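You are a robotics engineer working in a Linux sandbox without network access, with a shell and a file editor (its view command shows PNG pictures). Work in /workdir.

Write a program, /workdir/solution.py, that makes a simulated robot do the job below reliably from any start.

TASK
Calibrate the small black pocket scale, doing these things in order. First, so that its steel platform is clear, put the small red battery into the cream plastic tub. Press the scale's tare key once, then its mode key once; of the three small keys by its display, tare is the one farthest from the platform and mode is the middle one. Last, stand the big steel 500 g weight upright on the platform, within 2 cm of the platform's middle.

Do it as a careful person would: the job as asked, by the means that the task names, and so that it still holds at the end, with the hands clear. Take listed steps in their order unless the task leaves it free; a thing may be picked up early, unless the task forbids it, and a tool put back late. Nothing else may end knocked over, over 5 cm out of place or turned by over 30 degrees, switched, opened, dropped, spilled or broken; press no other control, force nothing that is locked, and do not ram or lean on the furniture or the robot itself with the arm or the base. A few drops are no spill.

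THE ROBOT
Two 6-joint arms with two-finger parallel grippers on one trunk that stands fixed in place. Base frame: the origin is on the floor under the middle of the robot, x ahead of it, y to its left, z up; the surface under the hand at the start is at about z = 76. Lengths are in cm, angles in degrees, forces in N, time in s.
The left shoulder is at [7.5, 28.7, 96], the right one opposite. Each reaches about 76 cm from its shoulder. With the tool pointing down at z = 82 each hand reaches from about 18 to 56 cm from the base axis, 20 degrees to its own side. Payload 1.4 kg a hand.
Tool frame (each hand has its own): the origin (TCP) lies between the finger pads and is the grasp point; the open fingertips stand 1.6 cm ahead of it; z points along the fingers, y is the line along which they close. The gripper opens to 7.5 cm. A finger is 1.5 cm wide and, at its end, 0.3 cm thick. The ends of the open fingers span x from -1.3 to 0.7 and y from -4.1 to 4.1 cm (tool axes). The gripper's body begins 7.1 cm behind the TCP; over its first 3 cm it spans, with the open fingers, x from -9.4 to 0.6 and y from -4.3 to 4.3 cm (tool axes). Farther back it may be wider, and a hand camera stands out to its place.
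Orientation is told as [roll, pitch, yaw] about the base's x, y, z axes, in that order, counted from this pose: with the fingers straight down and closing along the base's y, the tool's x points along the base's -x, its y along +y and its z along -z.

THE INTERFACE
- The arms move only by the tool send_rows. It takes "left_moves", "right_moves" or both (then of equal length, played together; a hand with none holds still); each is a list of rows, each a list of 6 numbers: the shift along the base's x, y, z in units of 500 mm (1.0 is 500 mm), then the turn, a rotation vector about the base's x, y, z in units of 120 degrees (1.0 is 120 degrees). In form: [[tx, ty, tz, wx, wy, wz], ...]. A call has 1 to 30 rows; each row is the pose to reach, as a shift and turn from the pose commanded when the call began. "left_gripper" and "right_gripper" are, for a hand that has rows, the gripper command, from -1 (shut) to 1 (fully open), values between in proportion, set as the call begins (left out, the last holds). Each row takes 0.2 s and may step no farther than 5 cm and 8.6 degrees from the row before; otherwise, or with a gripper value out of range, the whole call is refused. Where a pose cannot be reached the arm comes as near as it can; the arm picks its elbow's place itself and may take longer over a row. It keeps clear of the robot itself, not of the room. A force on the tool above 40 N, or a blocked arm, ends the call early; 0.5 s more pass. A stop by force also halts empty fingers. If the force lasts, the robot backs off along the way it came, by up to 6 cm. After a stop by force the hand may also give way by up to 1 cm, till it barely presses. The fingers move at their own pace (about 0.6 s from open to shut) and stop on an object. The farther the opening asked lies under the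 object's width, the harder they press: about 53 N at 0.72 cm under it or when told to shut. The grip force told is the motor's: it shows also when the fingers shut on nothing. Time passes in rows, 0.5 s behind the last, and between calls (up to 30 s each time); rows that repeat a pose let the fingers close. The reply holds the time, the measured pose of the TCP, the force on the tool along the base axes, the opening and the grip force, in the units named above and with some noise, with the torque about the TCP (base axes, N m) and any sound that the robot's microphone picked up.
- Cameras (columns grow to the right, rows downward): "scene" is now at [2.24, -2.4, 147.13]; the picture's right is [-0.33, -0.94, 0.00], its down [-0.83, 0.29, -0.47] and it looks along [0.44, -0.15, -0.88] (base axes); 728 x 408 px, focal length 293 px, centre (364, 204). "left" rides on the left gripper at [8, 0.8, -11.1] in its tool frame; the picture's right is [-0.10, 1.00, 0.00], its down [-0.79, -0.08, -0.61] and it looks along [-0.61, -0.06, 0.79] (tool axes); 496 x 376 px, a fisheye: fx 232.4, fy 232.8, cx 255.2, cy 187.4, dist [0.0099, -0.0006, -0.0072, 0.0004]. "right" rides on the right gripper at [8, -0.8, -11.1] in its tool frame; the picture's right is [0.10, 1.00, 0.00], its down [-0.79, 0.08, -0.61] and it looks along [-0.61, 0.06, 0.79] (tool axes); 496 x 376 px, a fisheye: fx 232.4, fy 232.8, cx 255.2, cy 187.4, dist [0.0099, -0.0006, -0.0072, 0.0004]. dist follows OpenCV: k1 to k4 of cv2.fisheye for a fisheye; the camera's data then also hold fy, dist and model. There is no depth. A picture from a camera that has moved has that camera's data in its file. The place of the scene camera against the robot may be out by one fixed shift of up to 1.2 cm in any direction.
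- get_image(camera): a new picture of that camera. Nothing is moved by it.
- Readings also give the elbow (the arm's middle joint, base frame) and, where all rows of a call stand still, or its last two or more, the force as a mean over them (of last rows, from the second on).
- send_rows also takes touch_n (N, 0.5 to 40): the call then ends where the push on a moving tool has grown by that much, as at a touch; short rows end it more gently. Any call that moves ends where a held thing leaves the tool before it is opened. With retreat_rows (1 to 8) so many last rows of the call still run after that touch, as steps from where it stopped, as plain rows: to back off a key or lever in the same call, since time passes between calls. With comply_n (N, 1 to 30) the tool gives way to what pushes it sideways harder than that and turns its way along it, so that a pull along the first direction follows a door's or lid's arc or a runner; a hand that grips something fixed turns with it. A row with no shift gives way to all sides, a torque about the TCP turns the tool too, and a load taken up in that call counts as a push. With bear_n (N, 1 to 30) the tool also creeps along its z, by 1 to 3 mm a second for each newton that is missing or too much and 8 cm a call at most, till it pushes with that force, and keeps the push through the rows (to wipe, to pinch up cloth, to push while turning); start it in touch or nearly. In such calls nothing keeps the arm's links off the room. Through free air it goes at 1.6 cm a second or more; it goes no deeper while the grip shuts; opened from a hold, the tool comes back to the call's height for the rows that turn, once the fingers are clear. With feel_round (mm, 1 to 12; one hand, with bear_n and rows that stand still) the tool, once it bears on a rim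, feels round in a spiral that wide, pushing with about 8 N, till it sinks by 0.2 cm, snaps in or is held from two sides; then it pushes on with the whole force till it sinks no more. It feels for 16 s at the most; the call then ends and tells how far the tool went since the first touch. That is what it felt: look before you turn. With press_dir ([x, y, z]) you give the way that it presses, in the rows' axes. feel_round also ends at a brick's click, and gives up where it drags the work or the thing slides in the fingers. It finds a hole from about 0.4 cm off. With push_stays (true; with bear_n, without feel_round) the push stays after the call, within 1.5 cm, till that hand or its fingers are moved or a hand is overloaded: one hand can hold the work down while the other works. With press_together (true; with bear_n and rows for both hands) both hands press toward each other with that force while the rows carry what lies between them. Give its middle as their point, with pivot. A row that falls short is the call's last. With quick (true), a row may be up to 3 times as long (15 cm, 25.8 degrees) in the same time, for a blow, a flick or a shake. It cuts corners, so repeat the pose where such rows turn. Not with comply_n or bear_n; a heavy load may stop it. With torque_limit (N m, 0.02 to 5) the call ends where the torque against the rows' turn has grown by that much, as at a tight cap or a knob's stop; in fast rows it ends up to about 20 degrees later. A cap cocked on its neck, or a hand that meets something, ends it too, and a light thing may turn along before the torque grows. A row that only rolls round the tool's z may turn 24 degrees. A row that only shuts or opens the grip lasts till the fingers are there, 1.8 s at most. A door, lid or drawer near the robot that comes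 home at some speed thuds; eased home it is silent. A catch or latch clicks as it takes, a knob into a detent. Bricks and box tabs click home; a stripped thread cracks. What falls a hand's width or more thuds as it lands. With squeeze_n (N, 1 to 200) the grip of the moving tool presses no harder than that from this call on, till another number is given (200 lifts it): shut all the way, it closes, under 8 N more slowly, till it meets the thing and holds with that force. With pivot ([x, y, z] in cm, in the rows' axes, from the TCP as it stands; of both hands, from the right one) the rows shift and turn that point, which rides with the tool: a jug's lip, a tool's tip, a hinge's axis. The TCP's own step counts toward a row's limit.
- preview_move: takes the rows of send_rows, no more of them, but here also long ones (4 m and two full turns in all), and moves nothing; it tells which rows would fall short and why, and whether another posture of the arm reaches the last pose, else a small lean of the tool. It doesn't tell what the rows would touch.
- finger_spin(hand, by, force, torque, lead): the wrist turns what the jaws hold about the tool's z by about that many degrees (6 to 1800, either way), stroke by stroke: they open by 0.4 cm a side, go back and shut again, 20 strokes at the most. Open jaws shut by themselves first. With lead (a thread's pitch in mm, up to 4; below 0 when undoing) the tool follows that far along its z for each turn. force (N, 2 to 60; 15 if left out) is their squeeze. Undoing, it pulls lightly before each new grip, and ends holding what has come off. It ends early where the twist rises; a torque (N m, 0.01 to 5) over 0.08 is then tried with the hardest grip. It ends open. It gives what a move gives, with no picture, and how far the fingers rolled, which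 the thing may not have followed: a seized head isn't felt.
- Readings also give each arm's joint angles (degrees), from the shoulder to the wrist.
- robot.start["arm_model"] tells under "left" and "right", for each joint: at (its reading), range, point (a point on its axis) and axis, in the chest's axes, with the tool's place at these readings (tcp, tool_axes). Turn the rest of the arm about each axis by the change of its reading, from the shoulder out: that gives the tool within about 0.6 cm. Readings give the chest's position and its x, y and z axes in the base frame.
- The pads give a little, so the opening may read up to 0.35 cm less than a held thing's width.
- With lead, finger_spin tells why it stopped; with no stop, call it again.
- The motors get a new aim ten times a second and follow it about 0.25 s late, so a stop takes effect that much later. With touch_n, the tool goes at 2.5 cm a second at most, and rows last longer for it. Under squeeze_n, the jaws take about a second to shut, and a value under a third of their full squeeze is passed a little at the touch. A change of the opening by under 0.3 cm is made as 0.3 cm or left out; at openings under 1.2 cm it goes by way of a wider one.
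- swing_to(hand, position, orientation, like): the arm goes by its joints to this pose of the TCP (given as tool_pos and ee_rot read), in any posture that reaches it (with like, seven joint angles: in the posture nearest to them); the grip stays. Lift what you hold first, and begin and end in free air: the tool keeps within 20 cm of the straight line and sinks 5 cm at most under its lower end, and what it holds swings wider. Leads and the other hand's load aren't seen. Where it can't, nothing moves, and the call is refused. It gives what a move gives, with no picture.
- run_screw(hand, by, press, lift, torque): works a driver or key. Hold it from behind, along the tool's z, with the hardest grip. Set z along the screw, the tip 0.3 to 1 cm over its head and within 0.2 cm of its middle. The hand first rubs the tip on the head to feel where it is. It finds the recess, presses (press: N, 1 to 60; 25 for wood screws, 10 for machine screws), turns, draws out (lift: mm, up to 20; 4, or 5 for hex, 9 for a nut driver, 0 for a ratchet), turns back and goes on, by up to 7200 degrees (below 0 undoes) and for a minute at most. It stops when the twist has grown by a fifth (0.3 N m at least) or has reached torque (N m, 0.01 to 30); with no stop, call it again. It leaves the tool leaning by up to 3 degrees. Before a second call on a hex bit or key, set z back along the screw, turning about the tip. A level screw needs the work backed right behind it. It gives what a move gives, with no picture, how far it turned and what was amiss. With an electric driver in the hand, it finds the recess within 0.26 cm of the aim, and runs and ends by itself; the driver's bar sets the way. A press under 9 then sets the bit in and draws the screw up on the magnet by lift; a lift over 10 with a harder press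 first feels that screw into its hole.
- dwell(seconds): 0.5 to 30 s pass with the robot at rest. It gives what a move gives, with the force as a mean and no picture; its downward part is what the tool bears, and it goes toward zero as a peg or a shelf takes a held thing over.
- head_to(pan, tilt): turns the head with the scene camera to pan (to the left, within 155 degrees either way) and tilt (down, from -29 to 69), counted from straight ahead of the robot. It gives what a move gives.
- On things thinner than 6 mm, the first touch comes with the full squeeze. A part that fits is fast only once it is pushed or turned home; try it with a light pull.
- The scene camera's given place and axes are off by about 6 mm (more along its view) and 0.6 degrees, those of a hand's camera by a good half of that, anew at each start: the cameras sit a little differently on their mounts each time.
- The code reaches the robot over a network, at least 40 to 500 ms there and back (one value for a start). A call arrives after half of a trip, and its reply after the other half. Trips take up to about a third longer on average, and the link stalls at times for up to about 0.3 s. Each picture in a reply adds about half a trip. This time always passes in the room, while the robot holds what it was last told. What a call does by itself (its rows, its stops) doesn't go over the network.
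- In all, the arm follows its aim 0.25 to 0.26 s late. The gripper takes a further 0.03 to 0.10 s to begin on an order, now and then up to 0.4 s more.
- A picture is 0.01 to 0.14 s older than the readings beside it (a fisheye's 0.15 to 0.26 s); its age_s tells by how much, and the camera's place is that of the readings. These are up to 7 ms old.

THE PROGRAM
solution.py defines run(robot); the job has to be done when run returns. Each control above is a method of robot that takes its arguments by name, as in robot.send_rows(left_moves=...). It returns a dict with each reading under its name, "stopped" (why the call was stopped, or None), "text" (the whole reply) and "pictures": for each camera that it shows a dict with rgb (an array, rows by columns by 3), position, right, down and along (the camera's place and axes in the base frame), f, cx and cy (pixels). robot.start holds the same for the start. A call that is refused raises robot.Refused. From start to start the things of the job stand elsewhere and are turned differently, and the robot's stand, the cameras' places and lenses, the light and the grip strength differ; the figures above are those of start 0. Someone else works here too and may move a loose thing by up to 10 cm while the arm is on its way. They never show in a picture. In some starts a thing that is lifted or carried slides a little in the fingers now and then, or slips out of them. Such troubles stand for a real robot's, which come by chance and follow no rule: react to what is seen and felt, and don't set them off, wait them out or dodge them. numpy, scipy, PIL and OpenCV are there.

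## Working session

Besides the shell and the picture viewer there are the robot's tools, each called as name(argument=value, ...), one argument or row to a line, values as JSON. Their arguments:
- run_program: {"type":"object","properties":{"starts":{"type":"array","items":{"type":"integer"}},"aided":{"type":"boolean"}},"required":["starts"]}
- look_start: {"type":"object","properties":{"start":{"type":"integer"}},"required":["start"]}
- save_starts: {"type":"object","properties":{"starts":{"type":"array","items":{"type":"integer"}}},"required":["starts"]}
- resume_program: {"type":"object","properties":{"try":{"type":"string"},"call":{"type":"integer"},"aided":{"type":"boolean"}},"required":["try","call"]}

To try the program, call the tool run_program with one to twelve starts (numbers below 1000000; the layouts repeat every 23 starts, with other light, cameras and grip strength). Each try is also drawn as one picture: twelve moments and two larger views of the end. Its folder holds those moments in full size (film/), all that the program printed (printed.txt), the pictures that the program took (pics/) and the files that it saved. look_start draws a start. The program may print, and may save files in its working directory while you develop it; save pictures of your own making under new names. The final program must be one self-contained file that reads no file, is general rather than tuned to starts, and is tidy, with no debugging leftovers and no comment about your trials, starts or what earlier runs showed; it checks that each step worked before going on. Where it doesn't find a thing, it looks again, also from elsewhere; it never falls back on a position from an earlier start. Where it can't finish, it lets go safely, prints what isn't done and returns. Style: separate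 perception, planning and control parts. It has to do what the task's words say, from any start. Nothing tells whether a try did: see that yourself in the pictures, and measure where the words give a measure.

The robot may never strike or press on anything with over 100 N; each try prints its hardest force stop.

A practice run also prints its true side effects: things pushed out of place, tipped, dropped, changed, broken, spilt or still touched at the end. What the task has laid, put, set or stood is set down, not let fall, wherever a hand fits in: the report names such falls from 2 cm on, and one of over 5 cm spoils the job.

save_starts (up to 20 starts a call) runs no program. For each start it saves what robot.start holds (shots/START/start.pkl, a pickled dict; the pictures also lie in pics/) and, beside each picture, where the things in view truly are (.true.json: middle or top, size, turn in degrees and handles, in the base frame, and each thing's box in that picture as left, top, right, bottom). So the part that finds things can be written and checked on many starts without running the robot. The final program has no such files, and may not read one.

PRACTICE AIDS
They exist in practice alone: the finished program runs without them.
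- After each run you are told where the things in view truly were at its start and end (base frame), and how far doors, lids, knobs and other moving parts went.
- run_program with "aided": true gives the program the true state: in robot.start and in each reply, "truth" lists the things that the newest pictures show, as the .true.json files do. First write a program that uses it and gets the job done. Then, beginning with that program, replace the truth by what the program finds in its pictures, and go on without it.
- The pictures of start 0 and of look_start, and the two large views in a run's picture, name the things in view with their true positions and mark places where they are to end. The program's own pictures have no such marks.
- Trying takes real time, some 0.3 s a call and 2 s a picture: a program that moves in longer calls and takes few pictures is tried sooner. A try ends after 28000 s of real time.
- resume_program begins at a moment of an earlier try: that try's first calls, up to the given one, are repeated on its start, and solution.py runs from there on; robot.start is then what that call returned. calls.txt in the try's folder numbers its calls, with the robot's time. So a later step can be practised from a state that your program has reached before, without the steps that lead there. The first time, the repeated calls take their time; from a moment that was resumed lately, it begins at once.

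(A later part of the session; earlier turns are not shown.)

```bash
cd /workdir && cat src/20_kin.py src/30_hand.py
```

```text
# ----------------------------------------------------------------------------------------------
# Planning: how the hand should stand for each piece of work
# ----------------------------------------------------------------------------------------------

HOVER = 9.0                # how far above its work a hand waits and travels
BATTERY_OPENING, KNOB_OPENING, WEIGHT_OPENING = 2.6, 5.4, 6.6
BATTERY_GRIP = 0.25        # the height of the fingertips' edge above the battery's underside
WEIGHT_GRIP = 1.2          # and above the weight's foot
TUB_RELEASE = 1.6          # and above the table, as the battery is let go in the tub
TUB_VIEW = 16.0            # from this much higher, the hand's camera sees the tub's floor
CARRY = 1.7                # how far above the table or the platform the weight is carried
KEY_EDGE = np.array([0.82, 0.0, 1.50])    # tool frame: where leaning fingers touch a key
KNOB_PADS = np.array([0.0, 0.0, 0.9])     # and where they pinch the fallen weight's knob


class Kinematics:
    """One arm's six joints: turn and lift of the shoulder, elbow, and three in the wrist."""
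    JOINTS = [0, 1, 3, 4, 5, 6]
    COMFORT = np.radians([20, 20, 40, 20, 25, 20])

    def __init__(self, start, side):
        model = start["arm_model"][side]
        chest = np.array(start["chest position"], float), np.array(start["chest axes"], float).T
        self.home = np.radians(model["at"])[self.JOINTS]
        self.limits = np.radians(model["range"])[self.JOINTS].T
        self.points = placed(chest, model["point"])[self.JOINTS]
        self.axes = unit((np.array(model["axis"]) @ chest[1].T)[self.JOINTS])
        tool_axes = Rotation.from_matrix(np.array(model["tool_axes"]).T).as_matrix()
        self.tool = composed(chest, (np.array(model["tcp"], float), tool_axes))
        self.shoulder = self.points[0]

    def chain(self, joints):
        """The tool's pose, a point on each joint's axis, and these axes."""
        link, points, axes = (np.zeros(3), np.eye(3)), [], []
        for point, axis, angle in zip(self.points, self.axes, joints - self.home):
            points.append(placed(link, point))
            axes.append(link[1] @ axis)
            turn = rotation(axis * angle)
            link = composed(link, (point - turn @ point, turn))
        return composed(link, self.tool), np.array(points), np.array(axes)

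    def pose(self, joints):
        return self.chain(joints)[0]

    def solve(self, pose, seed):
        """The joint angles near seed that give a pose, and whether they do."""
        joints, weight = np.array(seed), 20
        for _ in range(30):
            tool, points, axes = self.chain(joints)
            error = np.r_[pose[0] - tool[0], weight * rotation_vector(pose[1] @ tool[1].T)]
            if np.linalg.norm(error) < 2e-3:
                return joints, True
            slope = np.c_[np.cross(axes, tool[0] - points), weight * axes]
            step = np.linalg.solve(slope @ slope.T + 0.3 * np.eye(6), slope @ error)
            joints = np.clip(joints + step * min(1, 0.4 / abs(step).max()), *self.limits)
        return joints, False

    def reach(self, pose):
        """As solve, but from a plain posture that faces the pose."""
        seed = self.home * [1, 1, 1, 1, 1, 0]
        turn = bearing(pose[0] - self.shoulder) - bearing(self.points[3] - self.shoulder)
        seed[0] += self.axes[0, 2] * wrapped(turn)
        return self.solve(pose, seed)

    def strain(self, pose):
        """Grows as a pose takes the joints near their limits, and is infinite out of reach."""
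        joints, reached = self.reach(pose)
        margins = np.minimum(joints - self.limits[0], self.limits[1] - joints)
        return 4 * (np.maximum(1 - margins / self.COMFORT, 0) ** 2).sum() if reached else np.inf


@dataclass
class Obstacle:
    """An upright box with rounded corners; with no half lengths, a cylinder."""
    pose: tuple
    radius: float
    height: float
    half: tuple = (0.0, 0.0)

    def distance(self, points):
        local = within(self.pose, points)
        beside = np.linalg.norm(np.maximum(abs(local[:, :2]) - self.half, 0), axis=1) - self.radius
        return np.maximum(beside, local[:, 2] - self.height).min()


def clearance(points, obstacles):
    return min((obstacle.distance(points) for obstacle in obstacles), default=np.inf)


@dataclass
class Posture:
    """Fingers that lean by pitch towards the heading yaw, and by roll to its left."""
    yaw: float
    pitch: float
    roll: float
    cost: float

    @property
    def axes(self):
        lean = rotation([self.roll, 0, 0]) @ rotation([0, -self.pitch, 0])
        return turned_by(self.yaw) @ lean @ FINGERS_DOWN

    def pose(self, place, tool_point=TIP_EDGE):
        """The tool's pose that puts one of its points at a place."""
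        return place - self.axes @ tool_point, self.axes

    def along(self, axis):
        """This posture, turned the short way till it heads along a line."""
        return replace(self, yaw=self.yaw + wrapped(bearing(axis) - self.yaw, np.pi))


def lean_of(axes):
    """The pitch of a tool with these axes."""
    return np.arctan2(-axes[2, 0], -axes[2, 2])


def postures(yaw, turns, pitches, rolls=None):
    """Every mix of some angles, each of which is given as {degrees: cost}."""
    return [Posture(yaw + np.radians(turn), np.radians(pitch), np.radians(roll), a + b + c)
            for (turn, a), (pitch, b), (roll, c)
            in product(turns.items(), pitches.items(), (rolls or {0: 0}).items())]


def best_posture(arm, choices, place, rise, opening, obstacles):
    """An arm's cheapest posture for working at a place and rising from it, with its full cost."""
    best = replace(choices[0], cost=np.inf)
    stretch = ground_distance(place, arm.kinematics.shoulder) / 20
    for choice in sorted(choices, key=lambda posture: posture.cost):
        pose = choice.pose(place)
        crowding = max(2.0 - clearance(placed(pose, hand_points(opening)), obstacles), 0)
        cost = choice.cost + stretch + 2 * crowding ** 2
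        if cost < best.cost:
            cost += max(arm.kinematics.strain(raised(pose, height)) for height in (0, rise))
        if cost < best.cost and arm.has_room(pose):
            best = replace(choice, cost=cost)
    return best


FREE_TURNS = {turn: abs(turn) / 100 for turn in range(-90, 91, 15)}
WEIGHT_PITCHES = {20: 0, 12: 0.3, 27: 0.3, 34: 0.8, 41: 2.0}


def viewing_pose(arm, posture, place):
    """A pose from which the camera sees well all round a place; in this posture, if that suits."""
    turns = {turn: abs(turn) / 100 for turn in range(-180, 180, 30)}
    choices = [replace(posture, cost=0.0), *postures(posture.yaw, turns, {20: 2.0, 30: 2.3})]
    poses = [choice.pose(place + HOVER * UP - 3.0 * heading(choice.yaw)) for choice in choices]
    costs = [choice.cost + arm.kinematics.strain(pose) for choice, pose in zip(choices, poses)]
    return poses[np.argmin(costs)]


def across_posture(arm, place, axis, opening, obstacles):
    """Fingers that close across a lying thing, from either end."""
    choices = postures(bearing(axis), {0: 0, 180: 0},
                       {10: 0, 0: 0.3, 18: 0.2, 26: 0.6, 34: 1.5, -10: 1.5},
                       {0: 0, -8: 1.2, 8: 1.2, -16: 3, 16: 3})
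    return best_posture(arm, choices, place, HOVER, opening, obstacles)


def battery_posture(arm, battery, scale, obstacles):
    if not over_scale(scale, battery.middle):
        obstacles = obstacles + [scale_obstacle(scale)]
    return across_posture(arm, battery.middle, battery.axis, BATTERY_OPENING, obstacles)


def battery_grasp(battery, posture):
    """The tool's pose round the battery."""
    posture = posture.along(battery.axis)
    return posture.pose(battery.middle - 0.35 * heading(posture.yaw) + (BATTERY_GRIP - BATTERY_RADIUS) * UP)


def clear_of_keys(scale, grasp):
    """Whether the fingertips may rest on what is under the battery without touching a key."""
    keys = Obstacle((placed(scale, KEYS["mode"]), scale[1]), 0.0, 0.3, KEY_ROW_HALF)
    fingers = np.vstack([*finger_points(BATTERY_OPENING), *finger_points(2 * BATTERY_RADIUS)])
    return keys.distance(placed(raised(grasp, -0.5), fingers)) > 0.5


def tub_posture(arm, tub, obstacles):
    """The wedge of the fingers upright, as it fits best into the tub."""
    choices = postures(bearing(tub - arm.kinematics.shoulder), FREE_TURNS, {22: 0, 15: 0.5, 29: 0.5, 8: 1.5, 36: 1.5})
    return best_posture(arm, choices, tub + TUB_RELEASE * UP, TUB_VIEW, BATTERY_OPENING, obstacles)


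def key_posture(arm, scale, obstacles):
    """Shut fingers that lean along the row of keys, so that only one narrow edge touches."""
    choices = postures(bearing(scale[1][:, 0]), {0: 0, -12: 0.6, 12: 0.6, -24: 2, 24: 2, 180: 0.5},
                       {30: 0, 24: 0.7, 36: 0.7, 20: 1.5})
    return best_posture(arm, choices, placed(scale, KEYS["mode"]), HOVER, 0.0, obstacles)


def platform_posture(arm, scale, obstacles, pitch=None):
    """A posture for the weight on the platform; a weight in the hand tells how the fingers lean."""
    pitches = WEIGHT_PITCHES if pitch is None else {np.degrees(pitch): 0}
    choices = postures(bearing(scale[1][:, 0]), {**FREE_TURNS, 180: 1.0}, pitches)
    place = placed(scale, PLATFORM) + WEIGHT_GRIP * UP
    return best_posture(arm, choices, place, HOVER, WEIGHT_OPENING, obstacles)


def weight_postures(arm, weight, scale, obstacles):
    """Postures for taking the weight and for setting it down; they lean alike to keep it upright."""
    pairs = []
    for pitch, cost in WEIGHT_PITCHES.items():
        choices = postures(bearing(weight - arm.kinematics.shoulder), FREE_TURNS, {pitch: cost})
        taking = best_posture(arm, choices, weight + WEIGHT_GRIP * UP, HOVER, WEIGHT_OPENING,
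                              obstacles + [scale_obstacle(scale)])
        pairs.append((taking, platform_posture(arm, scale, obstacles, taking.pitch)))
    return min(pairs, key=lambda pair: pair[0].cost + pair[1].cost)


def weight_grasp(weight, posture):
    """The tool's pose that lays the fingers' pads along the weight's wall."""
    return posture.pose(weight - 0.55 * heading(posture.yaw) + WEIGHT_GRIP * UP)


def righting_path(fallen, scale):
    """The knob's way as a fallen weight is drawn clear of the scale and swung up about its foot's rim."""
    axis, rim = fallen[1][:, 0], placed(fallen, FALLEN_FOOT) - WEIGHT_RADIUS * UP
    room = scale_obstacle(scale).distance(np.array([rim - WEIGHT_RADIUS * axis]))
    arm, draw = placed(fallen, FALLEN_KNOB) - rim, max(WEIGHT_RADIUS + 1.5 - room, 0)
    return [rim + draw * axis + rotation(angle * np.cross(axis, UP)) @ arm for angle in np.linspace(0, np.pi / 2, 7)]


def beside_platform(scale, weight):
    """The place beside the scale from which the weight crosses to the platform, clear of the keys."""
    side = np.copysign(SCALE_HALF[1] + WEIGHT_RADIUS + 3.0, within(scale, weight)[1])
    return at_height(placed(scale, PLATFORM + [0, side, 0]), weight[2])


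def first_lift(scale, weight):
    """How high the weight is lifted: over the scale only if that may be in its way."""
    beside = abs(within(scale, weight)[1]) > SCALE_HALF[1] + WEIGHT_RADIUS + 2.0
    return CARRY if beside or over_scale(scale, weight) else CARRY + SCALE_TOP


def next_leg(scale, foot):
    """The next short shift of the carried weight, or None once it hangs over the platform's middle."""
    way = placed(scale, PLATFORM) + CARRY * UP - foot
    if way[2] > 0.6:
        return way[2] * UP
    return way * min(1, 3.8 / np.linalg.norm(way)) if np.hypot(*way[:2]) > 0.5 else None


def scale_obstacle(scale):
    return Obstacle(scale, 1.0, SCALE_TOP, SCALE_HALF - 1.0)


# ----------------------------------------------------------------------------------------------
# Control: one arm
# ----------------------------------------------------------------------------------------------

class Hand:
    """One arm with its gripper and camera.

    The joints read a few degrees off: every close sight of the level scale corrects these offsets,
    and all poses here are the corrected ones. Friction holds each joint behind its command by its
    dead band, so the rows lead each joint by as much while it moves.
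    """
    DEAD_BAND = np.radians([0.2, 0.7, 0.4, 0.3, 0.15, 0.15])
    STIFFNESS = np.array([8000, 8000, 8000, 3000, 1500, 1500])    # N cm per radian
    OFFSET_SHARE = np.array([0.0, 0.4, 0.5, 1.0, 1.0, 0.0])
    SHOULDER, ELBOW, FINE_JOINTS = 1, 2, [1, 3, 4]
    ROW_SHIFT, ROW_TURN = 2.0, np.radians(4.0)

    def __init__(self, robot, side):
        self.robot, self.side = robot, side
        self.kinematics = Kinematics(robot.start, side)
        self.offsets = np.zeros(6)
        self.clicks = 0
        self.least_opening = 0.0           # while it holds a thing, a narrower opening means a slip
        self._read(robot.start)
        picture = robot.start["pictures"][side]
        self.told_mount = relative(self.pose, camera_pose(picture))
        self.mount, self.mount_score = self.told_mount, 0.0
        self._view(picture)

    @property
    def pose(self):
        return self.kinematics.pose(self.joints + self.offsets)

    @property
    def tip(self):
        return placed(self.pose, TIP_EDGE)

    @property
    def has_slipped(self):
        return self.least_opening > 0 and self.opening < self.least_opening

    def _read(self, reply):
        angles = Rotation.from_euler("xyz", reply[f"{self.side}_ee_rot"], degrees=True)
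        pose = np.array(reply[f"{self.side}_tool_pos"], float), angles.as_matrix() @ FINGERS_DOWN
        seed = np.radians(reply[f"{self.side}_joint angles"])[Kinematics.JOINTS]
        self.joints = self.kinematics.solve(pose, seed)[0]
        self.opening = reply[f"{self.side}_width"]
        self._listen(reply)

    def _listen(self, reply):
        self.clicks += "click" in str(reply.get("heard"))

    def _rows(self, commands):
        """The robot's rows for commands that are given as joint angles."""
        start, rows = self.kinematics.pose(self.joints), []
        low, high = self.kinematics.limits
        for position, axes in map(self.kinematics.pose, np.clip(commands, low + 0.02, high - 0.02)):
            turn = np.degrees(rotation_vector(axes @ start[1].T))
            rows.append(np.r_[(position - start[0]) / 50, turn / 120].tolist())
        return {f"{self.side}_moves": rows}

    def _send(self, commands, **options):
        reply = self.robot.send_rows(**self._rows(commands), **options)
        self._read(reply)
        if reply["stopped"] or "out of reach" in reply["text"]:
            raise Trouble(f"the {self.side} arm stopped short: {reply['stopped'] or 'out of reach'}")
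        if self.has_slipped:
            raise Trouble(f"what the {self.side} hand held has slipped")

    def _led(self, path):
        """Commands that take the joints along a path and leave no pull on them at its end."""
        commands, lead = [], np.zeros(6)
        for last, joints in zip([self.joints, *path], path):
            lead = np.clip(lead + 20 * (joints - last), -self.DEAD_BAND, self.DEAD_BAND)
            commands.append(joints + lead)
        return [*commands, commands[-1], path[-1]]

    def has_room(self, pose):
        """Whether the arm keeps well clear of the robot's own body at a pose."""
        inwards = unit((self.kinematics.shoulder - pose[0]) * [1, 1, 0])
        joints, _ = self.kinematics.reach((pose[0] + 3.0 * inwards, pose[1]))
        if joints[self.ELBOW] < np.radians(130):
            return True
        return "body" not in self.robot.preview_move(**self._rows([joints - self.offsets]))["text"]

    def move(self, target, step=ROW_SHIFT):
        """Go straight to a pose, setting off and arriving gently."""
        start, first = self.pose, self.joints + self.offsets
        last, reached = self.kinematics.reach(target)
        if not reached:
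            raise Trouble(f"the {self.side} hand cannot reach {np.round(target[0]).tolist()}")
        turn = max(abs(last - first).max(), np.linalg.norm(rotation_vector(target[1] @ start[1].T)))
        count = int(max(np.linalg.norm(target[0] - start[0]) / step, turn / self.ROW_TURN)) + 2

        def waypoint(share):
            seed = first + share * (last - first)
            pose = start[0] + share * (target[0] - start[0]), self.kinematics.pose(seed)[1]
            return self.kinematics.solve(pose, seed)[0]

        if count > 28:
            self.move(self.kinematics.pose(waypoint(0.5)), step)
            self.move(target, step)
        else:
            shares = (1 - np.cos(np.linspace(0, np.pi, count + 1)[1:])) / 2
            self._send(self._led([waypoint(share) - self.offsets for share in shares]))

    def rise(self, z, step=ROW_SHIFT):
        """Go straight up till the fingertips are at least at this height."""
        for _ in range(2):
            if self.tip[2] < z - 0.7:
                self.move(raised(self.pose, z - self.tip[2]), step)

    def levers(self, point):
        """How a point that rides on the hand shifts for a turn of each joint."""
        _, points, axes = self.kinematics.chain(self.joints + self.offsets)
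        return np.cross(axes, point - points)

    def sinking_way(self, point):
        """How a point shifts for each cm that it sinks by the shoulder alone."""
        lever = self.levers(point)[self.SHOULDER]
        return lever / -lever[2]

    def nudge(self, point, shift, by_shoulder=True):
        """Shift a point finely. The fewer joints have to break loose for it, the truer it goes.

        Without the shoulder, the point ends elsewhere on the same sinking way.
        """
        levers, change = self.levers(point), np.zeros(6)
        change[self.FINE_JOINTS] = np.linalg.solve(levers[self.FINE_JOINTS].T, shift)
        change[self.SHOULDER] *= by_shoulder
        change[abs(change) * np.linalg.norm(levers, axis=1) < 0.03] = 0
        self._send(self._led([self.joints + share * change for share in (0.3, 0.7, 1.0)]))

    def give(self, point):
        """How far the joints' commands turn for each newton down at a point, and none sideways."""
        return -self.levers(point)[:, 2] / self.STIFFNESS

    def bear(self, point, newtons):
        """Press down harder at a point that is in touch; below 0, take up a load there."""
        self._send([self.joints + share * newtons * self.give(point) for share in (0.3, 0.7, 1, 1)])

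    def tap(self, point, gap, newtons):
        """Sink a point across a small gap, press briefly, and lift off again, all in one move."""
        sink = np.eye(6)[self.SHOULDER] / -self.levers(point)[self.SHOULDER, 2]
        lead = np.sign(sink) * self.DEAD_BAND
        touching = self.joints + (gap + 0.1) * sink + lead
        lifted = self.joints - 1.2 * sink
        shares = [0, 0, 0.2, 0.55, 1, 1, 0.3] if newtons < 10 else [0, 0, 0.15, 0.4, 0.7, 1, 0.65, 0.3]
        pressing = [touching + share * newtons * self.give(point) for share in shares]
        self._send([*pressing, self.joints, lifted - lead, lifted - lead, lifted])

    def lower_till_borne(self, most):
        """Sink in small steps till the hand no longer follows. Tells whether that came to pass."""
        floor = self.tip[2] - most
        while (before := self.tip[2]) > floor:
            self.move(raised(self.pose, -0.45))
            if before - self.tip[2] < 0.15:
                return True
        return False

    def rest(self, **options):
        self._send([self.joints] * 5, **options)

    def grip(self, opening, squeeze=200):
        command = float(np.clip(2 * opening / FULL_OPENING - 1, -1, 1))
        self.rest(squeeze_n=squeeze, **{f"{self.side}_gripper": command})

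    def look(self):
        """A new picture from this hand. The camera's pose in it gives the joints most finely."""
        reply = self.robot.get_image(camera=self.side)
        picture = reply["pictures"][self.side]
        self._listen(reply)
        tool = composed(camera_pose(picture), relative(self.told_mount, (np.zeros(3), np.eye(3))))
        self.joints = self.kinematics.solve(tool, self.joints)[0]
        return self._view(picture)

    def _view(self, picture):
        """The best picture of the open fingers shows how the camera really sits on the hand."""
        if self.opening > FULL_OPENING - 0.3:
            view = View(picture, composed(self.pose, self.told_mount))
            fingers = find_fingers(view, self.pose, self.opening)
            if fingers.score > max(self.mount_score, 0.55):
                self.mount, self.mount_score = relative(fingers.pose, view.pose), fingers.score
        view = View(picture, composed(self.pose, self.mount))
        view.hide_own_hand(self.pose, self.opening)
        return view

    def hide_in(self, view):
        """Mark what this arm hides from the head's camera."""
        tool, points, _ = self.kinematics.chain(self.joints + self.offsets)
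        view.hide(placed(tool, np.vstack([*finger_points(self.opening), GRIPPER_BODY])), 1)
        view.hide(placed(tool, CAMERA_BODY), 1)
        for ends in zip(points[1:], [*points[2:], placed(tool, GRIPPER_BODY.mean(0))]):
            view.hide(np.vstack([end + 2.5 * CUBE for end in ends]), 1)

    def level(self, view, scale):
        """Correct the joints' offsets so that the scale stands level on the table in this view."""
        seen = relative(self.pose, scale)
        for _ in range(2):
            tool, _, axes = self.kinematics.chain(self.joints + self.offsets)
            scale = composed(tool, seen)
            platform, normal = placed(scale, PLATFORM), scale[1][:, 2]
            slope = np.c_[np.cross(axes, normal)[:, :2], self.levers(platform)[:, 2]].T
            error = np.r_[-normal[:2], TABLE_Z + SCALE_TOP - platform[2]]
            self.offsets += self.OFFSET_SHARE * (np.linalg.pinv(slope * self.OFFSET_SHARE) @ error)
        view.pose = composed(self.pose, self.mount)
        return composed(self.pose, seen)
```

```bash
cd /workdir && cat src/40_job.py; cat build.sh; cat drop.py; cat rec.py
```

```text
def inspect(hand, posture, place):
    """A picture of a place from a hand's camera."""
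    hand.move(viewing_pose(hand, posture, place))
    return hand.look()


def come_down(hand, aim, stages):
    """Lower a hand towards the pose that aim finds anew in each picture, and give that pose.

    A stage is a height above the pose, with the misses allowed there sideways and in height.
    """
    target = aim()
    for height, sideways, upwards in stages:
        hand.move(raised(target, height), step=1.2)
        for _ in range(8):
            target = aim()
            miss = raised(target, height)[0] - hand.pose[0]
            if np.hypot(*miss[:2]) < sideways and abs(miss[2]) < upwards:
                break
            if np.hypot(*miss[:2]) > 3:
                raise Trouble("the thing under the hand has been moved")
            if np.linalg.norm(miss) < 0.8:
                hand.nudge(hand.pose[0], miss)
            else:
                hand.move(raised(target, height), step=0.7)
        else:
            raise Trouble("the hand does not settle over its work")
    return target


def line_up_with_key(hand, key_frame):
    """Bring the edge of the shut fingertips just over the middle of a key, and give its height.

    key_frame finds the key anew in each picture. The edge is kept on the line along which the
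    shoulder alone lowers it onto the key.
    """
    clicks = hand.clicks
    for _ in range(30):
        frame, edge = key_frame(), placed(hand.pose, KEY_EDGE)
        height, way = max(within(frame, edge)[2], 0), hand.sinking_way(edge)
        landing = within(frame, edge + height * way) * [1, 1, 0]
        on_line = abs(landing[0]) < 0.08 + 0.15 * max(height - 0.35, 0) and abs(landing[1]) < 0.22
        if hand.clicks > clicks:
            raise Trouble("a key has clicked early")
        if np.linalg.norm(landing) > 3:
            raise Trouble("the scale has been moved")
        if on_line and height < 0.4:
            return height
        if on_line:
            hand.nudge(edge, (height - 0.28) * way)
        elif height < 0.08 + 0.6 * np.linalg.norm(landing):
            hand.nudge(edge, -0.5 * way)
        else:
            hand.nudge(edge, -frame[1] @ landing, by_shoulder=False)
    raise Trouble("the fingertips do not settle over the key")


def press_key(hand, key_frame):
    """Tap a key, harder each time, till its click is heard."""
    clicks = hand.clicks
    for newtons in (6.5, 9.0, 13.0, 20.0):
        gap = line_up_with_key(hand, key_frame)
        hand.tap(placed(hand.pose, KEY_EDGE), gap, newtons)
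        if hand.clicks > clicks:
            return
    raise Trouble("the key does not click")


# ----------------------------------------------------------------------------------------------
# Control: the job
# ----------------------------------------------------------------------------------------------

@dataclass
class Grip:
    """How a thing is held."""
    around: float          # the opening with which the fingers go round it and leave it
    least: float           # the openings between which they have it as they should
    most: float
    squeeze: float
    newtons: float         # what it weighs


GRIPS = {"battery": Grip(BATTERY_OPENING, 0.5, 1.4, 20, 0.1),
         "knob": Grip(KNOB_OPENING, 2.9, 3.6, 9.5, 0.0),
         "weight": Grip(WEIGHT_OPENING, 3.5, 4.2, 200, 4.9)}


def pinch(hand, name):
    """Shut the fingers round a thing."""
    grip = GRIPS[name]
    hand.grip(0.0, grip.squeeze)
    if not grip.least < hand.opening < grip.most:
        hand.grip(grip.around)
        raise Trouble(f"the fingers did not get the {name}")


@dataclass
class Load:
    """A thing in a hand."""
    name: str
    hand: Hand
    foot: np.ndarray       # the middle of its underside, in the tool's frame
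    home: np.ndarray       # where that was as the thing was taken
    axes: np.ndarray       # and the tool's axes then

    @property
    def place(self):
        return placed(self.hand.pose, self.foot)


class Job:
    """The steps, and what is known of the things. A place that is None has to be sought."""
    ATTEMPTS = 8
    PARKED = {"left": (26, 32, 101), "right": (26, -32, 101)}
    ASIDE = {"left": (18, 48, 101), "right": (18, -48, 101)}
    VIEWPOINTS = [(0, PARKED),
                  (-35, {**PARKED, "right": (18, -14, 101)}),
                  (35, {**PARKED, "left": (18, 14, 101)})]
    TRAVEL_Z = TABLE_Z + HOVER

    def __init__(self, robot):
        self.robot = robot
        self.hands = [Hand(robot, side) for side in self.PARKED]
        self.places = dict.fromkeys(("scale", "battery", "tub", "weight"))
        self.misses = {name: [] for name in self.places}
        self.sighted = set()               # what a hand's camera has found in the present attempt
        self.lifted = set()
        self.load = None
        self.clicks_before = {}

    def attempt(self, step):
        """Do a step, trying again after trouble. Tells whether it got done."""
        for _ in range(self.ATTEMPTS):
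            self.sighted.clear()
            try:
                self.recover()
                step()
                return True
            except (Trouble, self.robot.Refused) as trouble:
                print(f"Trouble: {trouble}.")
        return False

    def recover(self):
        """Let go of a load that has slipped, and lift the empty hands clear of the things."""
        load = self.load
        if load and load.hand.has_slipped:
            load.hand.least_opening, ground = 0.0, at_height(load.place, TABLE_Z)
            self.places[load.name] = (
                replace(self.places["battery"], red_middle=ground) if load.name == "battery" else ground)
            load.hand.rest()
            if load.hand.opening > GRIPS[load.name].least / 2:
                load.hand.lower_till_borne(4.5)
            self.let_go()
        for hand in self.hands:
            if not hand.least_opening:
                hand.rise(self.TRAVEL_Z, step=1.2)

    def finish(self):
        """Put back what is still held, and take the hands away."""
        self.put_back()
        for hand in self.hands:
            self.park(hand)

    # Looking

    def park(self, hand, spots=PARKED):
        spot = np.array(spots[hand.side], float)
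        if np.linalg.norm(hand.pose[0] - spot) > 4:
            hand.rise(self.TRAVEL_Z)
            hand.move((spot, FINGERS_DOWN))

    def survey(self, pan, spots):
        """Look over the table with the head for the things whose places are not known."""
        self.put_back()
        for hand in self.hands:
            self.park(hand, spots)
        self.robot.head_to(pan=pan, tilt=58)
        view = View(self.robot.get_image(camera="scene")["pictures"]["scene"])
        for hand in self.hands:
            hand.hide_in(view)
        places = self.places
        if places["scale"] is None:
            places["scale"] = spot_scale(view, self.misses["scale"])
        if places["scale"] is not None:
            for name, match in (("tub", match_tub), ("weight", match_weight)):
                if places[name] is None:
                    places[name] = spot_beside(view, match, places["scale"], self.misses[name])
            if places["battery"] is None:
                misses = [battery.middle for battery in self.misses["battery"]]
                reach = 75 if "battery" in self.lifted else 28
                places["battery"] = find_battery(view, places["scale"], places["scale"][0], reach, misses)

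    def seek(self, *names):
        """Look for things whose places are not known, from one viewpoint after another."""
        first = max(sum(len(self.misses[name]) for name in names) - 1, 0)
        for index in range(first, first + len(self.VIEWPOINTS)):
            if any(self.places[name] is None for name in names):
                self.survey(*self.VIEWPOINTS[index % len(self.VIEWPOINTS)])

    def need(self, *names):
        self.seek(*names)
        for name in names:
            if self.places[name] is None:
                raise Trouble(f"the {name} is not to be seen")
        return [self.places[name] for name in names]

    def forget(self, name, reason):
        """Give up the place of a thing, so that it is sought anew, and rather elsewhere."""
        self.misses[name].append(self.places[name])
        self.places[name] = None
        raise Trouble(f"the {name} is {reason}")

    def note(self, name, found):
        """Keep what a close look has found. A thing that was in sight just now gets a second look."""
        if found is None and name in self.sighted:
            raise Trouble(f"the {name} is lost from sight")
        if found is None:
            self.forget(name, "not where it was last seen")
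        self.sighted.add(name)
        self.places[name] = found
        return found

    def see(self, name, find, view):
        return self.note(name, find(view, self.places[name]))

    def glimpse_scale(self, hand, view, least_visible=0.3, weight=None):
        """The scale's pose or None, with the weight's foot at this place if it is in the way."""
        clear = view if weight is None else view.without(weight_body(weight))
        scale = find_scale(clear, self.places["scale"], least_visible)
        if scale is not None and np.linalg.norm(scale[0] - view.pose[0]) < 30:
            scale = hand.level(view, scale)
        return scale

    def see_scale(self, hand, view, least_visible=0.3, weight=None):
        return self.note("scale", self.glimpse_scale(hand, view, least_visible, weight))

    def obstacles(self, *names):
        sizes = {"tub": (TUB_RADIUS, TUB_HEIGHT), "weight": (WEIGHT_RADIUS, WEIGHT_HEIGHT)}
        return [Obstacle((self.places[name], np.eye(3)), *sizes[name])
                for name in names if self.places[name] is not None]

    # Hands and their loads

    def choose(self, name, plan, hand=None):
        """The best hand for the work on a thing, and its postures. The other hand makes way."""
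        def cost(option):
            arm, chosen = option
            at_hand = ground_distance(arm.pose[0], self.places["scale"][0]) < 9
            return sum(posture.cost for posture in chosen) - 0.5 * at_hand

        hand, chosen = min(((arm, plan(arm)) for arm in ([hand] if hand else self.hands)), key=cost)
        if not np.isfinite(sum(posture.cost for posture in chosen)):
            self.forget(name, "out of reach")
        for other in self.hands:
            if other is not hand:
                crowded = ground_distance(self.PARKED[other.side], self.places["scale"][0]) < 20
                self.park(other, self.ASIDE if crowded else self.PARKED)
        return hand, *chosen

    def take(self, name, hand, foot):
        """Grip a thing and take up its weight."""
        pinch(hand, name)
        self.load = Load(name, hand, within(hand.pose, foot) * [1, 0, 1], foot, hand.pose[1])
        self.lifted.add(name)
        hand.least_opening = GRIPS[name].least
        hand.bear(foot, -GRIPS[name].newtons)

    def let_go(self, opening=None):
        load, self.load = self.load, None
        load.hand.least_opening = 0.0
        load.hand.grip(opening or GRIPS[load.name].around)

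    def set_down(self):
        """Lower the load till it stands, hand its weight over, and let go."""
        load = self.load
        if not load.hand.lower_till_borne(4.5):
            raise Trouble(f"nothing bears the {load.name} where it should")
        load.hand.bear(load.place, 0.7 * GRIPS[load.name].newtons)
        self.let_go()

    def put_back(self):
        load = self.load
        if load:
            for height in (max(load.place[2] - load.home[2], 2.0), 2.0):
                load.hand.move((load.home + height * UP - load.axes @ load.foot, load.axes), step=1.2)
            self.set_down()

    # The battery

    def clear_platform(self):
        if not self.load and "battery" in self.lifted and self.battery_is_in_tub():
            return
        self.need("scale", "tub")
        if not self.load:
            self.take_battery()
        hand = self.load.hand
        self.put_into_tub(hand)
        if not self.battery_is_in_tub(hand):
            raise Trouble("the battery does not show in the tub")

    def tub_plan(self, arm):
        return [tub_posture(arm, self.places["tub"], self.obstacles("weight"))]

    def take_battery(self):
        if self.misses["battery"]:
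            self.seek("battery")
        scale = self.places["scale"]
        battery = self.places["battery"] or Battery(placed(scale, PLATFORM), scale[1][:, 0], 0.0)
        self.places["battery"] = battery

        def plan(arm):
            return [battery_posture(arm, self.places["battery"], self.places["scale"], self.obstacles("tub", "weight")),
                    *self.tub_plan(arm)]

        def sight(view):
            known = self.places["battery"]
            found = self.note("battery", find_battery(view, self.places["scale"], known.middle, 16))
            found.cap_ahead += known.cap_ahead * (found.axis @ known.axis) ** 3
            return battery_grasp(found, posture)

        def aim():
            view = hand.look()
            self.places["scale"] = self.glimpse_scale(hand, view) or self.places["scale"]
            return sight(view)

        hand, posture, _ = self.choose("battery", plan)
        hand.grip(FULL_OPENING)
        view = inspect(hand, posture, placed(scale, SCALE_TOP * UP))
        self.see_scale(hand, view, 0.7)
        if not over_scale(scale, battery.middle):
            view = inspect(hand, posture, battery.middle)
        sight(view)
        hand, posture, _ = self.choose("battery", plan, hand)
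        hand.move(raised(battery_grasp(self.places["battery"], posture), HOVER - 2))
        hand.grip(BATTERY_OPENING)
        grasp = come_down(hand, aim, [(3.5, 1.0, 1.0), (1.2, 0.35, 0.4)])
        if clear_of_keys(self.places["scale"], grasp):
            hand.move(raised(grasp, 0.3), step=0.5)
            hand.lower_till_borne(1.6)
        else:
            come_down(hand, aim, [(0.0, 0.5, 0.14)])
        self.take("battery", hand, self.places["battery"].middle - BATTERY_RADIUS * UP)

    def put_into_tub(self, hand):
        def aim():
            return posture.pose(self.see("tub", find_tub, hand.look()) + TUB_RELEASE * UP)

        hand.rise(self.TRAVEL_Z, step=1.2)
        hand, posture = self.choose("tub", self.tub_plan, hand)
        hand.move(posture.pose(at_height(self.places["tub"], self.TRAVEL_Z + 2)))
        target = come_down(hand, aim, [(8.0, 1.5, 1.0), (5.8, 0.35, 0.5)])
        hand.move(target, step=0.8)
        if np.linalg.norm(hand.pose[0] - target[0]) > 1.0:
            raise Trouble("the hand did not get into the tub")
        self.let_go(1.9)
        hand.move(raised(target, 6.0), step=1.0)

    def battery_is_in_tub(self, hand=None):
        _, tub = self.need("scale", "tub")
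        hand, posture = self.choose("tub", self.tub_plan, hand)
        hand.move(posture.pose(tub + (TUB_RELEASE + TUB_VIEW) * UP))
        view = hand.look()
        return battery_in_tub(view, self.see("tub", find_tub, view))

    # The keys

    def press(self, name):
        """Press a key, unless its click has been heard already."""
        def plan(arm):
            return [key_posture(arm, self.places["scale"], self.obstacles("tub", "weight"))]

        def key_frame():
            scale = self.see_scale(hand, hand.look())
            return placed(scale, KEYS[name]), scale[1]

        clicks = sum(hand.clicks for hand in self.hands)
        if clicks > self.clicks_before.setdefault(name, clicks):
            return
        scale, = self.need("scale")
        hand, posture = self.choose("scale", plan)
        if hand.mount_score < 0.9:
            hand.grip(FULL_OPENING)
        self.see_scale(hand, inspect(hand, posture, scale[0]), 0.7)
        if not hand.mount_score:
            raise Trouble("the hand's camera does not show the fingers clearly")
        hand, posture = self.choose("scale", plan, hand)
        hand.grip(0.0)
        come_down(hand, lambda: posture.pose(key_frame()[0], KEY_EDGE), [(3.0, 1.0, 1.0), (1.0, 1.0, 0.5)])
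        press_key(hand, key_frame)

    # The weight

    def stand_weight(self):
        if not self.load and "weight" in self.lifted and self.weight_is_on_platform():
            return
        self.need("scale")
        if not self.load:
            self.take_weight()
        hand = self.load.hand
        self.put_onto_platform(hand)
        if not self.weight_is_on_platform(hand):
            raise Trouble("the weight does not stand on the platform's middle")

    def take_weight(self):
        def plan(arm):
            return weight_postures(arm, self.places["weight"], self.places["scale"], self.obstacles("tub"))

        def sight(view):
            on_scale = over_scale(scale, self.places["weight"])
            find = find_weight_on_scale if on_scale else find_weight_on_table
            return weight_grasp(self.see("weight", find, view), posture)

        scale, weight = self.need("scale", "weight")
        hand, posture, placing = self.choose("weight", plan)
        hand.grip(FULL_OPENING)
        scale = self.see_scale(hand, inspect(hand, placing, placed(scale, PLATFORM + 1.5 * UP)), weight=weight)
        view = inspect(hand, posture, weight + 3 * UP)
        if "weight" in self.lifted and (fallen := find_fallen_weight(view, scale, weight)):
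            self.right_weight(hand, scale, fallen)
            view = inspect(hand, posture, self.places["weight"] + 3 * UP)
        sight(view)
        hand, posture, _ = self.choose("weight", plan, hand)
        hand.grip(WEIGHT_OPENING)
        grasp = come_down(hand, lambda: sight(hand.look()), [(HOVER, 1.5, 1.5), (5.8, 0.4, 0.6)])
        hand.move(grasp, step=1.2)
        weight = self.places["weight"]
        self.take("weight", hand, weight)
        hand.move(raised(hand.pose, first_lift(scale, weight)), step=0.8)

    def right_weight(self, hand, scale, fallen):
        """Raise the fallen weight by its knob, pinched so lightly that it swivels between the pads."""
        def plan(arm):
            obstacles = self.obstacles("tub") + [scale_obstacle(scale)]
            return [across_posture(arm, placed(fallen, FALLEN_KNOB), fallen[1][:, 0], KNOB_OPENING, obstacles)]

        def aim():
            nonlocal fallen
            fallen = find_fallen_weight(hand.look(), scale, self.places["weight"], fallen[1][:, 0])
            self.note("weight", fallen and at_height(fallen[0], TABLE_Z))
            return posture.along(fallen[1][:, 0]).pose(placed(fallen, FALLEN_KNOB), KNOB_PADS)

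        self.note("weight", at_height(fallen[0], TABLE_Z))
        hand, posture = self.choose("weight", plan, hand)
        hand.move(viewing_pose(hand, posture, fallen[0]))
        hand.grip(KNOB_OPENING)
        grasp = come_down(hand, aim, [(7.0, 1.5, 1.5), (4.0, 0.3, 0.5)])
        hand.move(grasp, step=0.8)
        try:
            pinch(hand, "knob")
            for knob in righting_path(fallen, scale):
                hand.move((knob - grasp[1] @ KNOB_PADS, grasp[1]), step=0.6)
            self.places["weight"] = at_height(knob, TABLE_Z)
            hand.lower_till_borne(2.0)
        finally:
            hand.grip(WEIGHT_OPENING)
        hand.rise(self.TRAVEL_Z, step=1.2)

    def watch_weight(self):
        """A picture from the hand with the weight, in which it shows whether that has slid down."""
        load = self.load
        view = load.hand.look()
        slide = weight_slide(view, load.place)
        if slide > 0.6:
            load.foot = within(load.hand.pose, load.place - slide * UP)
        return view

    def put_onto_platform(self, hand):
        """Carry the weight low, and over the scale's edge in short legs with a look before each."""
        load, scale = self.load, self.places["scale"]
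        hand, posture = self.choose(
            "scale", lambda arm: [platform_posture(arm, scale, self.obstacles("tub"), lean_of(load.axes))], hand)
        if ground_distance(load.place, placed(scale, PLATFORM)) > 10:
            self.watch_weight()
            foot = at_height(load.place, load.home[2] + first_lift(scale, load.place))
            hand.move(posture.pose(beside_platform(scale, foot), load.foot), step=1.2)
        for _ in range(15):
            leg = next_leg(self.see_scale(hand, self.watch_weight(), weight=load.place), load.place)
            if leg is None:
                break
            hand.move(posture.pose(load.place + leg, load.foot), step=1.0)
        else:
            raise Trouble("the weight does not settle over the platform")
        self.places["weight"] = placed(self.places["scale"], PLATFORM)
        hand.move(posture.pose(self.places["weight"] + 0.7 * UP, load.foot), step=0.5)
        self.set_down()
        hand.move((hand.pose[0] + 3.0 * UP - 4.0 * heading(posture.yaw), hand.pose[1]), step=1.0)
        hand.rise(self.TRAVEL_Z + SCALE_TOP + 1)

    def weight_is_on_platform(self, hand=None):
        scale, = self.need("scale")
        hand, posture = self.choose("scale", lambda arm: [platform_posture(arm, scale, [])], hand)
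        view = inspect(hand, posture, placed(scale, PLATFORM + 1.5 * UP))
        platform = placed(self.see_scale(hand, view, weight=placed(scale, PLATFORM)), PLATFORM)
        weight = find_weight_on_scale(view, platform)
        if weight is None:
            return False
        self.places["weight"] = weight
        return ground_distance(weight, platform) < 1.5


def run(robot):
    job = Job(robot)
    steps = [("putting the battery into the tub", job.clear_platform),
             ("pressing the tare key", partial(job.press, "tare")),
             ("pressing the mode key", partial(job.press, "mode")),
             ("standing the weight on the platform", job.stand_weight)]
    while steps and job.attempt(steps[0][1]):
        steps.pop(0)
    undone = [name for name, _ in steps] + ([] if job.attempt(job.finish) else ["taking the hands away"])
    print("Not done: " + ", ".join(undone) + "." if undone else "The job is done.")
#!/bin/sh
cd /workdir; cat src/*.py > solution.py; [ "$1" = final ] || cat rec.py >> solution.py; python -m py_compile solution.py
# ---- dev: let the battery fall once on its way, then only finish the first step
def run(robot):
    job = Job(robot); state = {'n': 0}
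    rng = np.random.default_rng(int(abs(robot.start["right_tool_pos"][0] * 1000 + robot.start["left_tool_pos"][1] * 100)))
    old = Hand.move
    def move(self, target, step=Hand.ROW_SHIFT):
        if job.load and job.load.hand is self and state['n'] == 0 and ground_distance(self.pose[0], target[0]) > 5:
            state['n'] = 1; s = rng.uniform(0.05, 0.75)
            old(self, (self.pose[0] + s * (target[0] - self.pose[0]), self.pose[1]), step)
            keep, self.least_opening = self.least_opening, 0
            self.grip(2.5); self.least_opening = keep; print('dropped at', self.tip.round(1))
            self.grip(0.0, 20)
        old(self, target, step)
    Hand.move = move
    print(job.attempt(job.clear_platform)); job.attempt(job.finish)
# ---- development recorder
import pickle as _pk
class _Rec:
    def __init__(s,r): s._r=r; s.start=r.start; s.Refused=r.Refused; s.log=[('start',{},r.start)]
    def __getattr__(s,n):
        f=getattr(s._r,n)
        def g(**k):
            r=f(**k); s.log.append((n,k,r)); return r
        return g
    def note(s,tag,**k): s.log.append(('note',tag,k))
_run=run
def run(robot):
    r=_Rec(robot)
    try: _run(r)
    finally: _pk.dump(r.log,open('log.pkl','wb'))
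```

```bash
cd /workdir && cat ed.py; ls runs | tail -12; cat runs/028_start19/printed.txt; python rp.py 028_start19 2>&1 | tail -60 | cut -c1-200
```

```text
def sub(f,a,b,n=1):
    f='/workdir/src/'+{'h':'00_head','v':'10_view','s':'11_scale','t':'12_things','b':'13_battery','k':'20_kin','H':'30_hand','j':'40_job'}[f]+'.py'
    s=open(f).read(); assert s.count(a)==n,(f,a,s.count(a)); open(f,'w').write(s.replace(a,b))
def between(f,a,z,b):
    f='/workdir/src/'+{'h':'00_head','v':'10_view','s':'11_scale','t':'12_things','b':'13_battery','k':'20_kin','H':'30_hand','j':'40_job'}[f]+'.py'
    s=open(f).read(); assert s.count(a)==1,(a,s.count(a)); i=s.index(a); j=s.index(z,i); open(f,'w').write(s[:i]+b+s[j:])
026_start12
026_start18
026_start4
026_start59
027_start0
027_start13
027_start19
027_start21
027_start4
027_start8
028_start19
028_start4
dropped at [54.1  4.4 85.2]
Trouble: what the left hand held has slipped.
Trouble: the battery is lost from sight.
Trouble: the battery is lost from sight.
Trouble: the battery is lost from sight.
Trouble: the hand does not settle over its work.
Trouble: the left hand cannot reach [51.0, 7.0, 87.0].
Trouble: the left hand cannot reach [51.0, 7.0, 87.0].
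Trouble: the left hand cannot reach [51.0, 7.0, 87.0].
False
Trouble: the left hand cannot reach [51.0, 7.0, 87.0].
Trouble: the left hand cannot reach [51.0, 7.0, 87.0].
Trouble: the left hand cannot reach [51.0, 7.0, 87.0].
Trouble: the left hand cannot reach [51.0, 7.0, 87.0].
Trouble: the left hand cannot reach [51.0, 7.0, 87.0].
Trouble: the left hand cannot reach [51.0, 7.0, 87.0].
Trouble: the left hand cannot reach [51.0, 7.0, 87.0].
Trouble: the left hand cannot reach [51.0, 7.0, 87.0].
68    scale (n1 s0.98 v1.00) [53.18 -0.16 75.85] tilt 0.1 edge-tare [-0.87 13.53  1.98]
68    battery [48.91 12.12 76.5 ] 24 -0.4
69 l move [47.98 11.88 77.49] err [-0.14  0.09  0.04]
70    scale (n1 s0.94 v1.00) [53.18 -0.33 76.04] tilt 0.2 edge-tare [-1.09 13.77 -0.64]
70    battery None
70 >> Trouble: the battery is lost from sight.
71 l move [48.1  11.85 84.83] err [ 0.01 -0.02 -0.17]
72 l move [46.65 15.1  93.86] err [ 0.09 -0.12 -0.08]
73    tub (n1 s0.97 v1.00) [46.53 15.17 76.36] rel [ -0.12   0.05 -17.48]
74   grip 7.5 7.47
75 l move [50.42  0.11 87.55] err [0.14 0.12 0.45]
76    scale (n2 s0.97 v1.00) [53.7  -0.34 76.49] tilt 0.8 edge-tare [1.35 2.09 9.07]
77 l move [45.41 10.71 84.81] err [-0.28 -0.01 -0.69]
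78    battery [48.46 12.23 76.5 ] 26 -0.3
79 l move [47.89 11.82 83.87] err [ 0.17 -0.04  0.62]
80   grip 2.6 2.59
81    scale (n2 s0.99 v1.00) [52.98  0.16 75.6 ] tilt 0.4 edge-tare [-0.85 13.24  6.33]
81    battery [48.88 12.5  76.5 ] 27 -1.0
82 l move [47.93 12.15 79.46] err [-0.18  0.04 -0.29]
83    scale (n1 s0.98 v1.00) [53.14  0.08 75.97] tilt 0.2 edge-tare [-1.03 13.67  1.39]
83    battery [49.03 12.48 76.5 ] 30 -1.4
84 l move [48.36 11.94 77.54] err [ 0.07 -0.11  0.09]
85    scale (n1 s0.98 v1.00) [53.11 -0.03 76.02] tilt 0.0 edge-tare [-0.56 13.59 -0.52]
85    battery [49.56 11.8  76.5 ] 30 -0.8
86   nudge [ 0.4  -0.59 -0.07] 
87    scale (n1 s0.97 v1.00) [53.15 -0.11 76.01] tilt 0.1 edge-tare [-0.41 13.28 -0.81]
87    battery [49.65 11.61 76.5 ] 31 -1.7
88   nudge [ 0.38 -0.44  0.22] 
89    scale (n1 s0.98 v1.00) [53.14 -0.06 76.03] tilt 0.0 edge-tare [ 0.08 12.72 -0.81]
89    battery [50.13 10.86 76.5 ] 30 -0.7
90 l move [49.47 10.38 77.86] err [ 0.08 -0.04  0.41]
91    scale (n1 s1.00 v1.00) [53.04 -0.1  76.01] tilt 0.1 edge-tare [ 0.64 12.13 -0.21]
91    battery [50.42 10.01 76.5 ] 30 -0.4
92 l move [49.66  9.57 77.61] err [-0.02 -0.01  0.16]
93    scale (n1 s1.00 v1.00) [53.03 -0.16 76.03] tilt 0.0 edge-tare [ 0.86 11.36 -0.47]
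93    battery [50.63  9.59 76.5 ] 28 -0.2
94   nudge [ 0.17 -0.38 -0.12] 
95    scale (n1 s1.00 v1.00) [53.18 -0.19 76.04] tilt 0.2 edge-tare [ 1.09 11.12 -0.62]
95    battery [50.97  8.96 76.5 ] 31 -0.6
96 l move [50.18  8.38 77.63] err [-0.05 -0.14  0.18]
97    scale (n1 s0.99 v1.00) [52.95 -0.09 76.  ] tilt 0.4 edge-tare [ 1.51 10.13 -0.45]
97    battery [51.4   7.66 76.5 ] 35 -0.9
98 l move [50.62  7.3  76.92] err [-0.08  0.13 -0.53]
99    scale (n1 s0.97 v1.00) [52.97 -0.08 75.48] tilt 0.4 edge-tare [ 1.98  8.99 -0.66]
99    battery [52.    7.33 76.5 ] 30 -0.4
100   nudge [ 0.49 -0.31  0.08] 
100 >> Trouble: the hand does not settle over its work.
100 >> Trouble: the left hand cannot reach [51.0, 7.0, 87.0].
100 >> Trouble: the left hand cannot reach [51.0, 7.0, 87.0].
100 >> Trouble: the left hand cannot reach [51.0, 7.0, 87.0].
100 >> False
100 >> Trouble: the left hand cannot reach [51.0, 7.0, 87.0].
100 >> Trouble: the left hand cannot reach [51.0, 7.0, 87.0].
100 >> Trouble: the left hand cannot reach [51.0, 7.0, 87.0].
100 >> Trouble: the left hand cannot reach [51.0, 7.0, 87.0].
100 >> Trouble: the left hand cannot reach [51.0, 7.0, 87.0].
100 >> Trouble: the left hand cannot reach [51.0, 7.0, 87.0].
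100 >> Trouble: the left hand cannot reach [51.0, 7.0, 87.0].
100 >> Trouble: the left hand cannot reach [51.0, 7.0, 87.0].
views [7, 10, 12, 14, 28, 31, 33, 36, 38, 40, 43, 46, 48, 51, 53, 55, 58, 61, 63, 66, 68, 70, 73, 76, 78, 81, 83, 85, 87, 89, 91, 93, 95, 97, 99]
```

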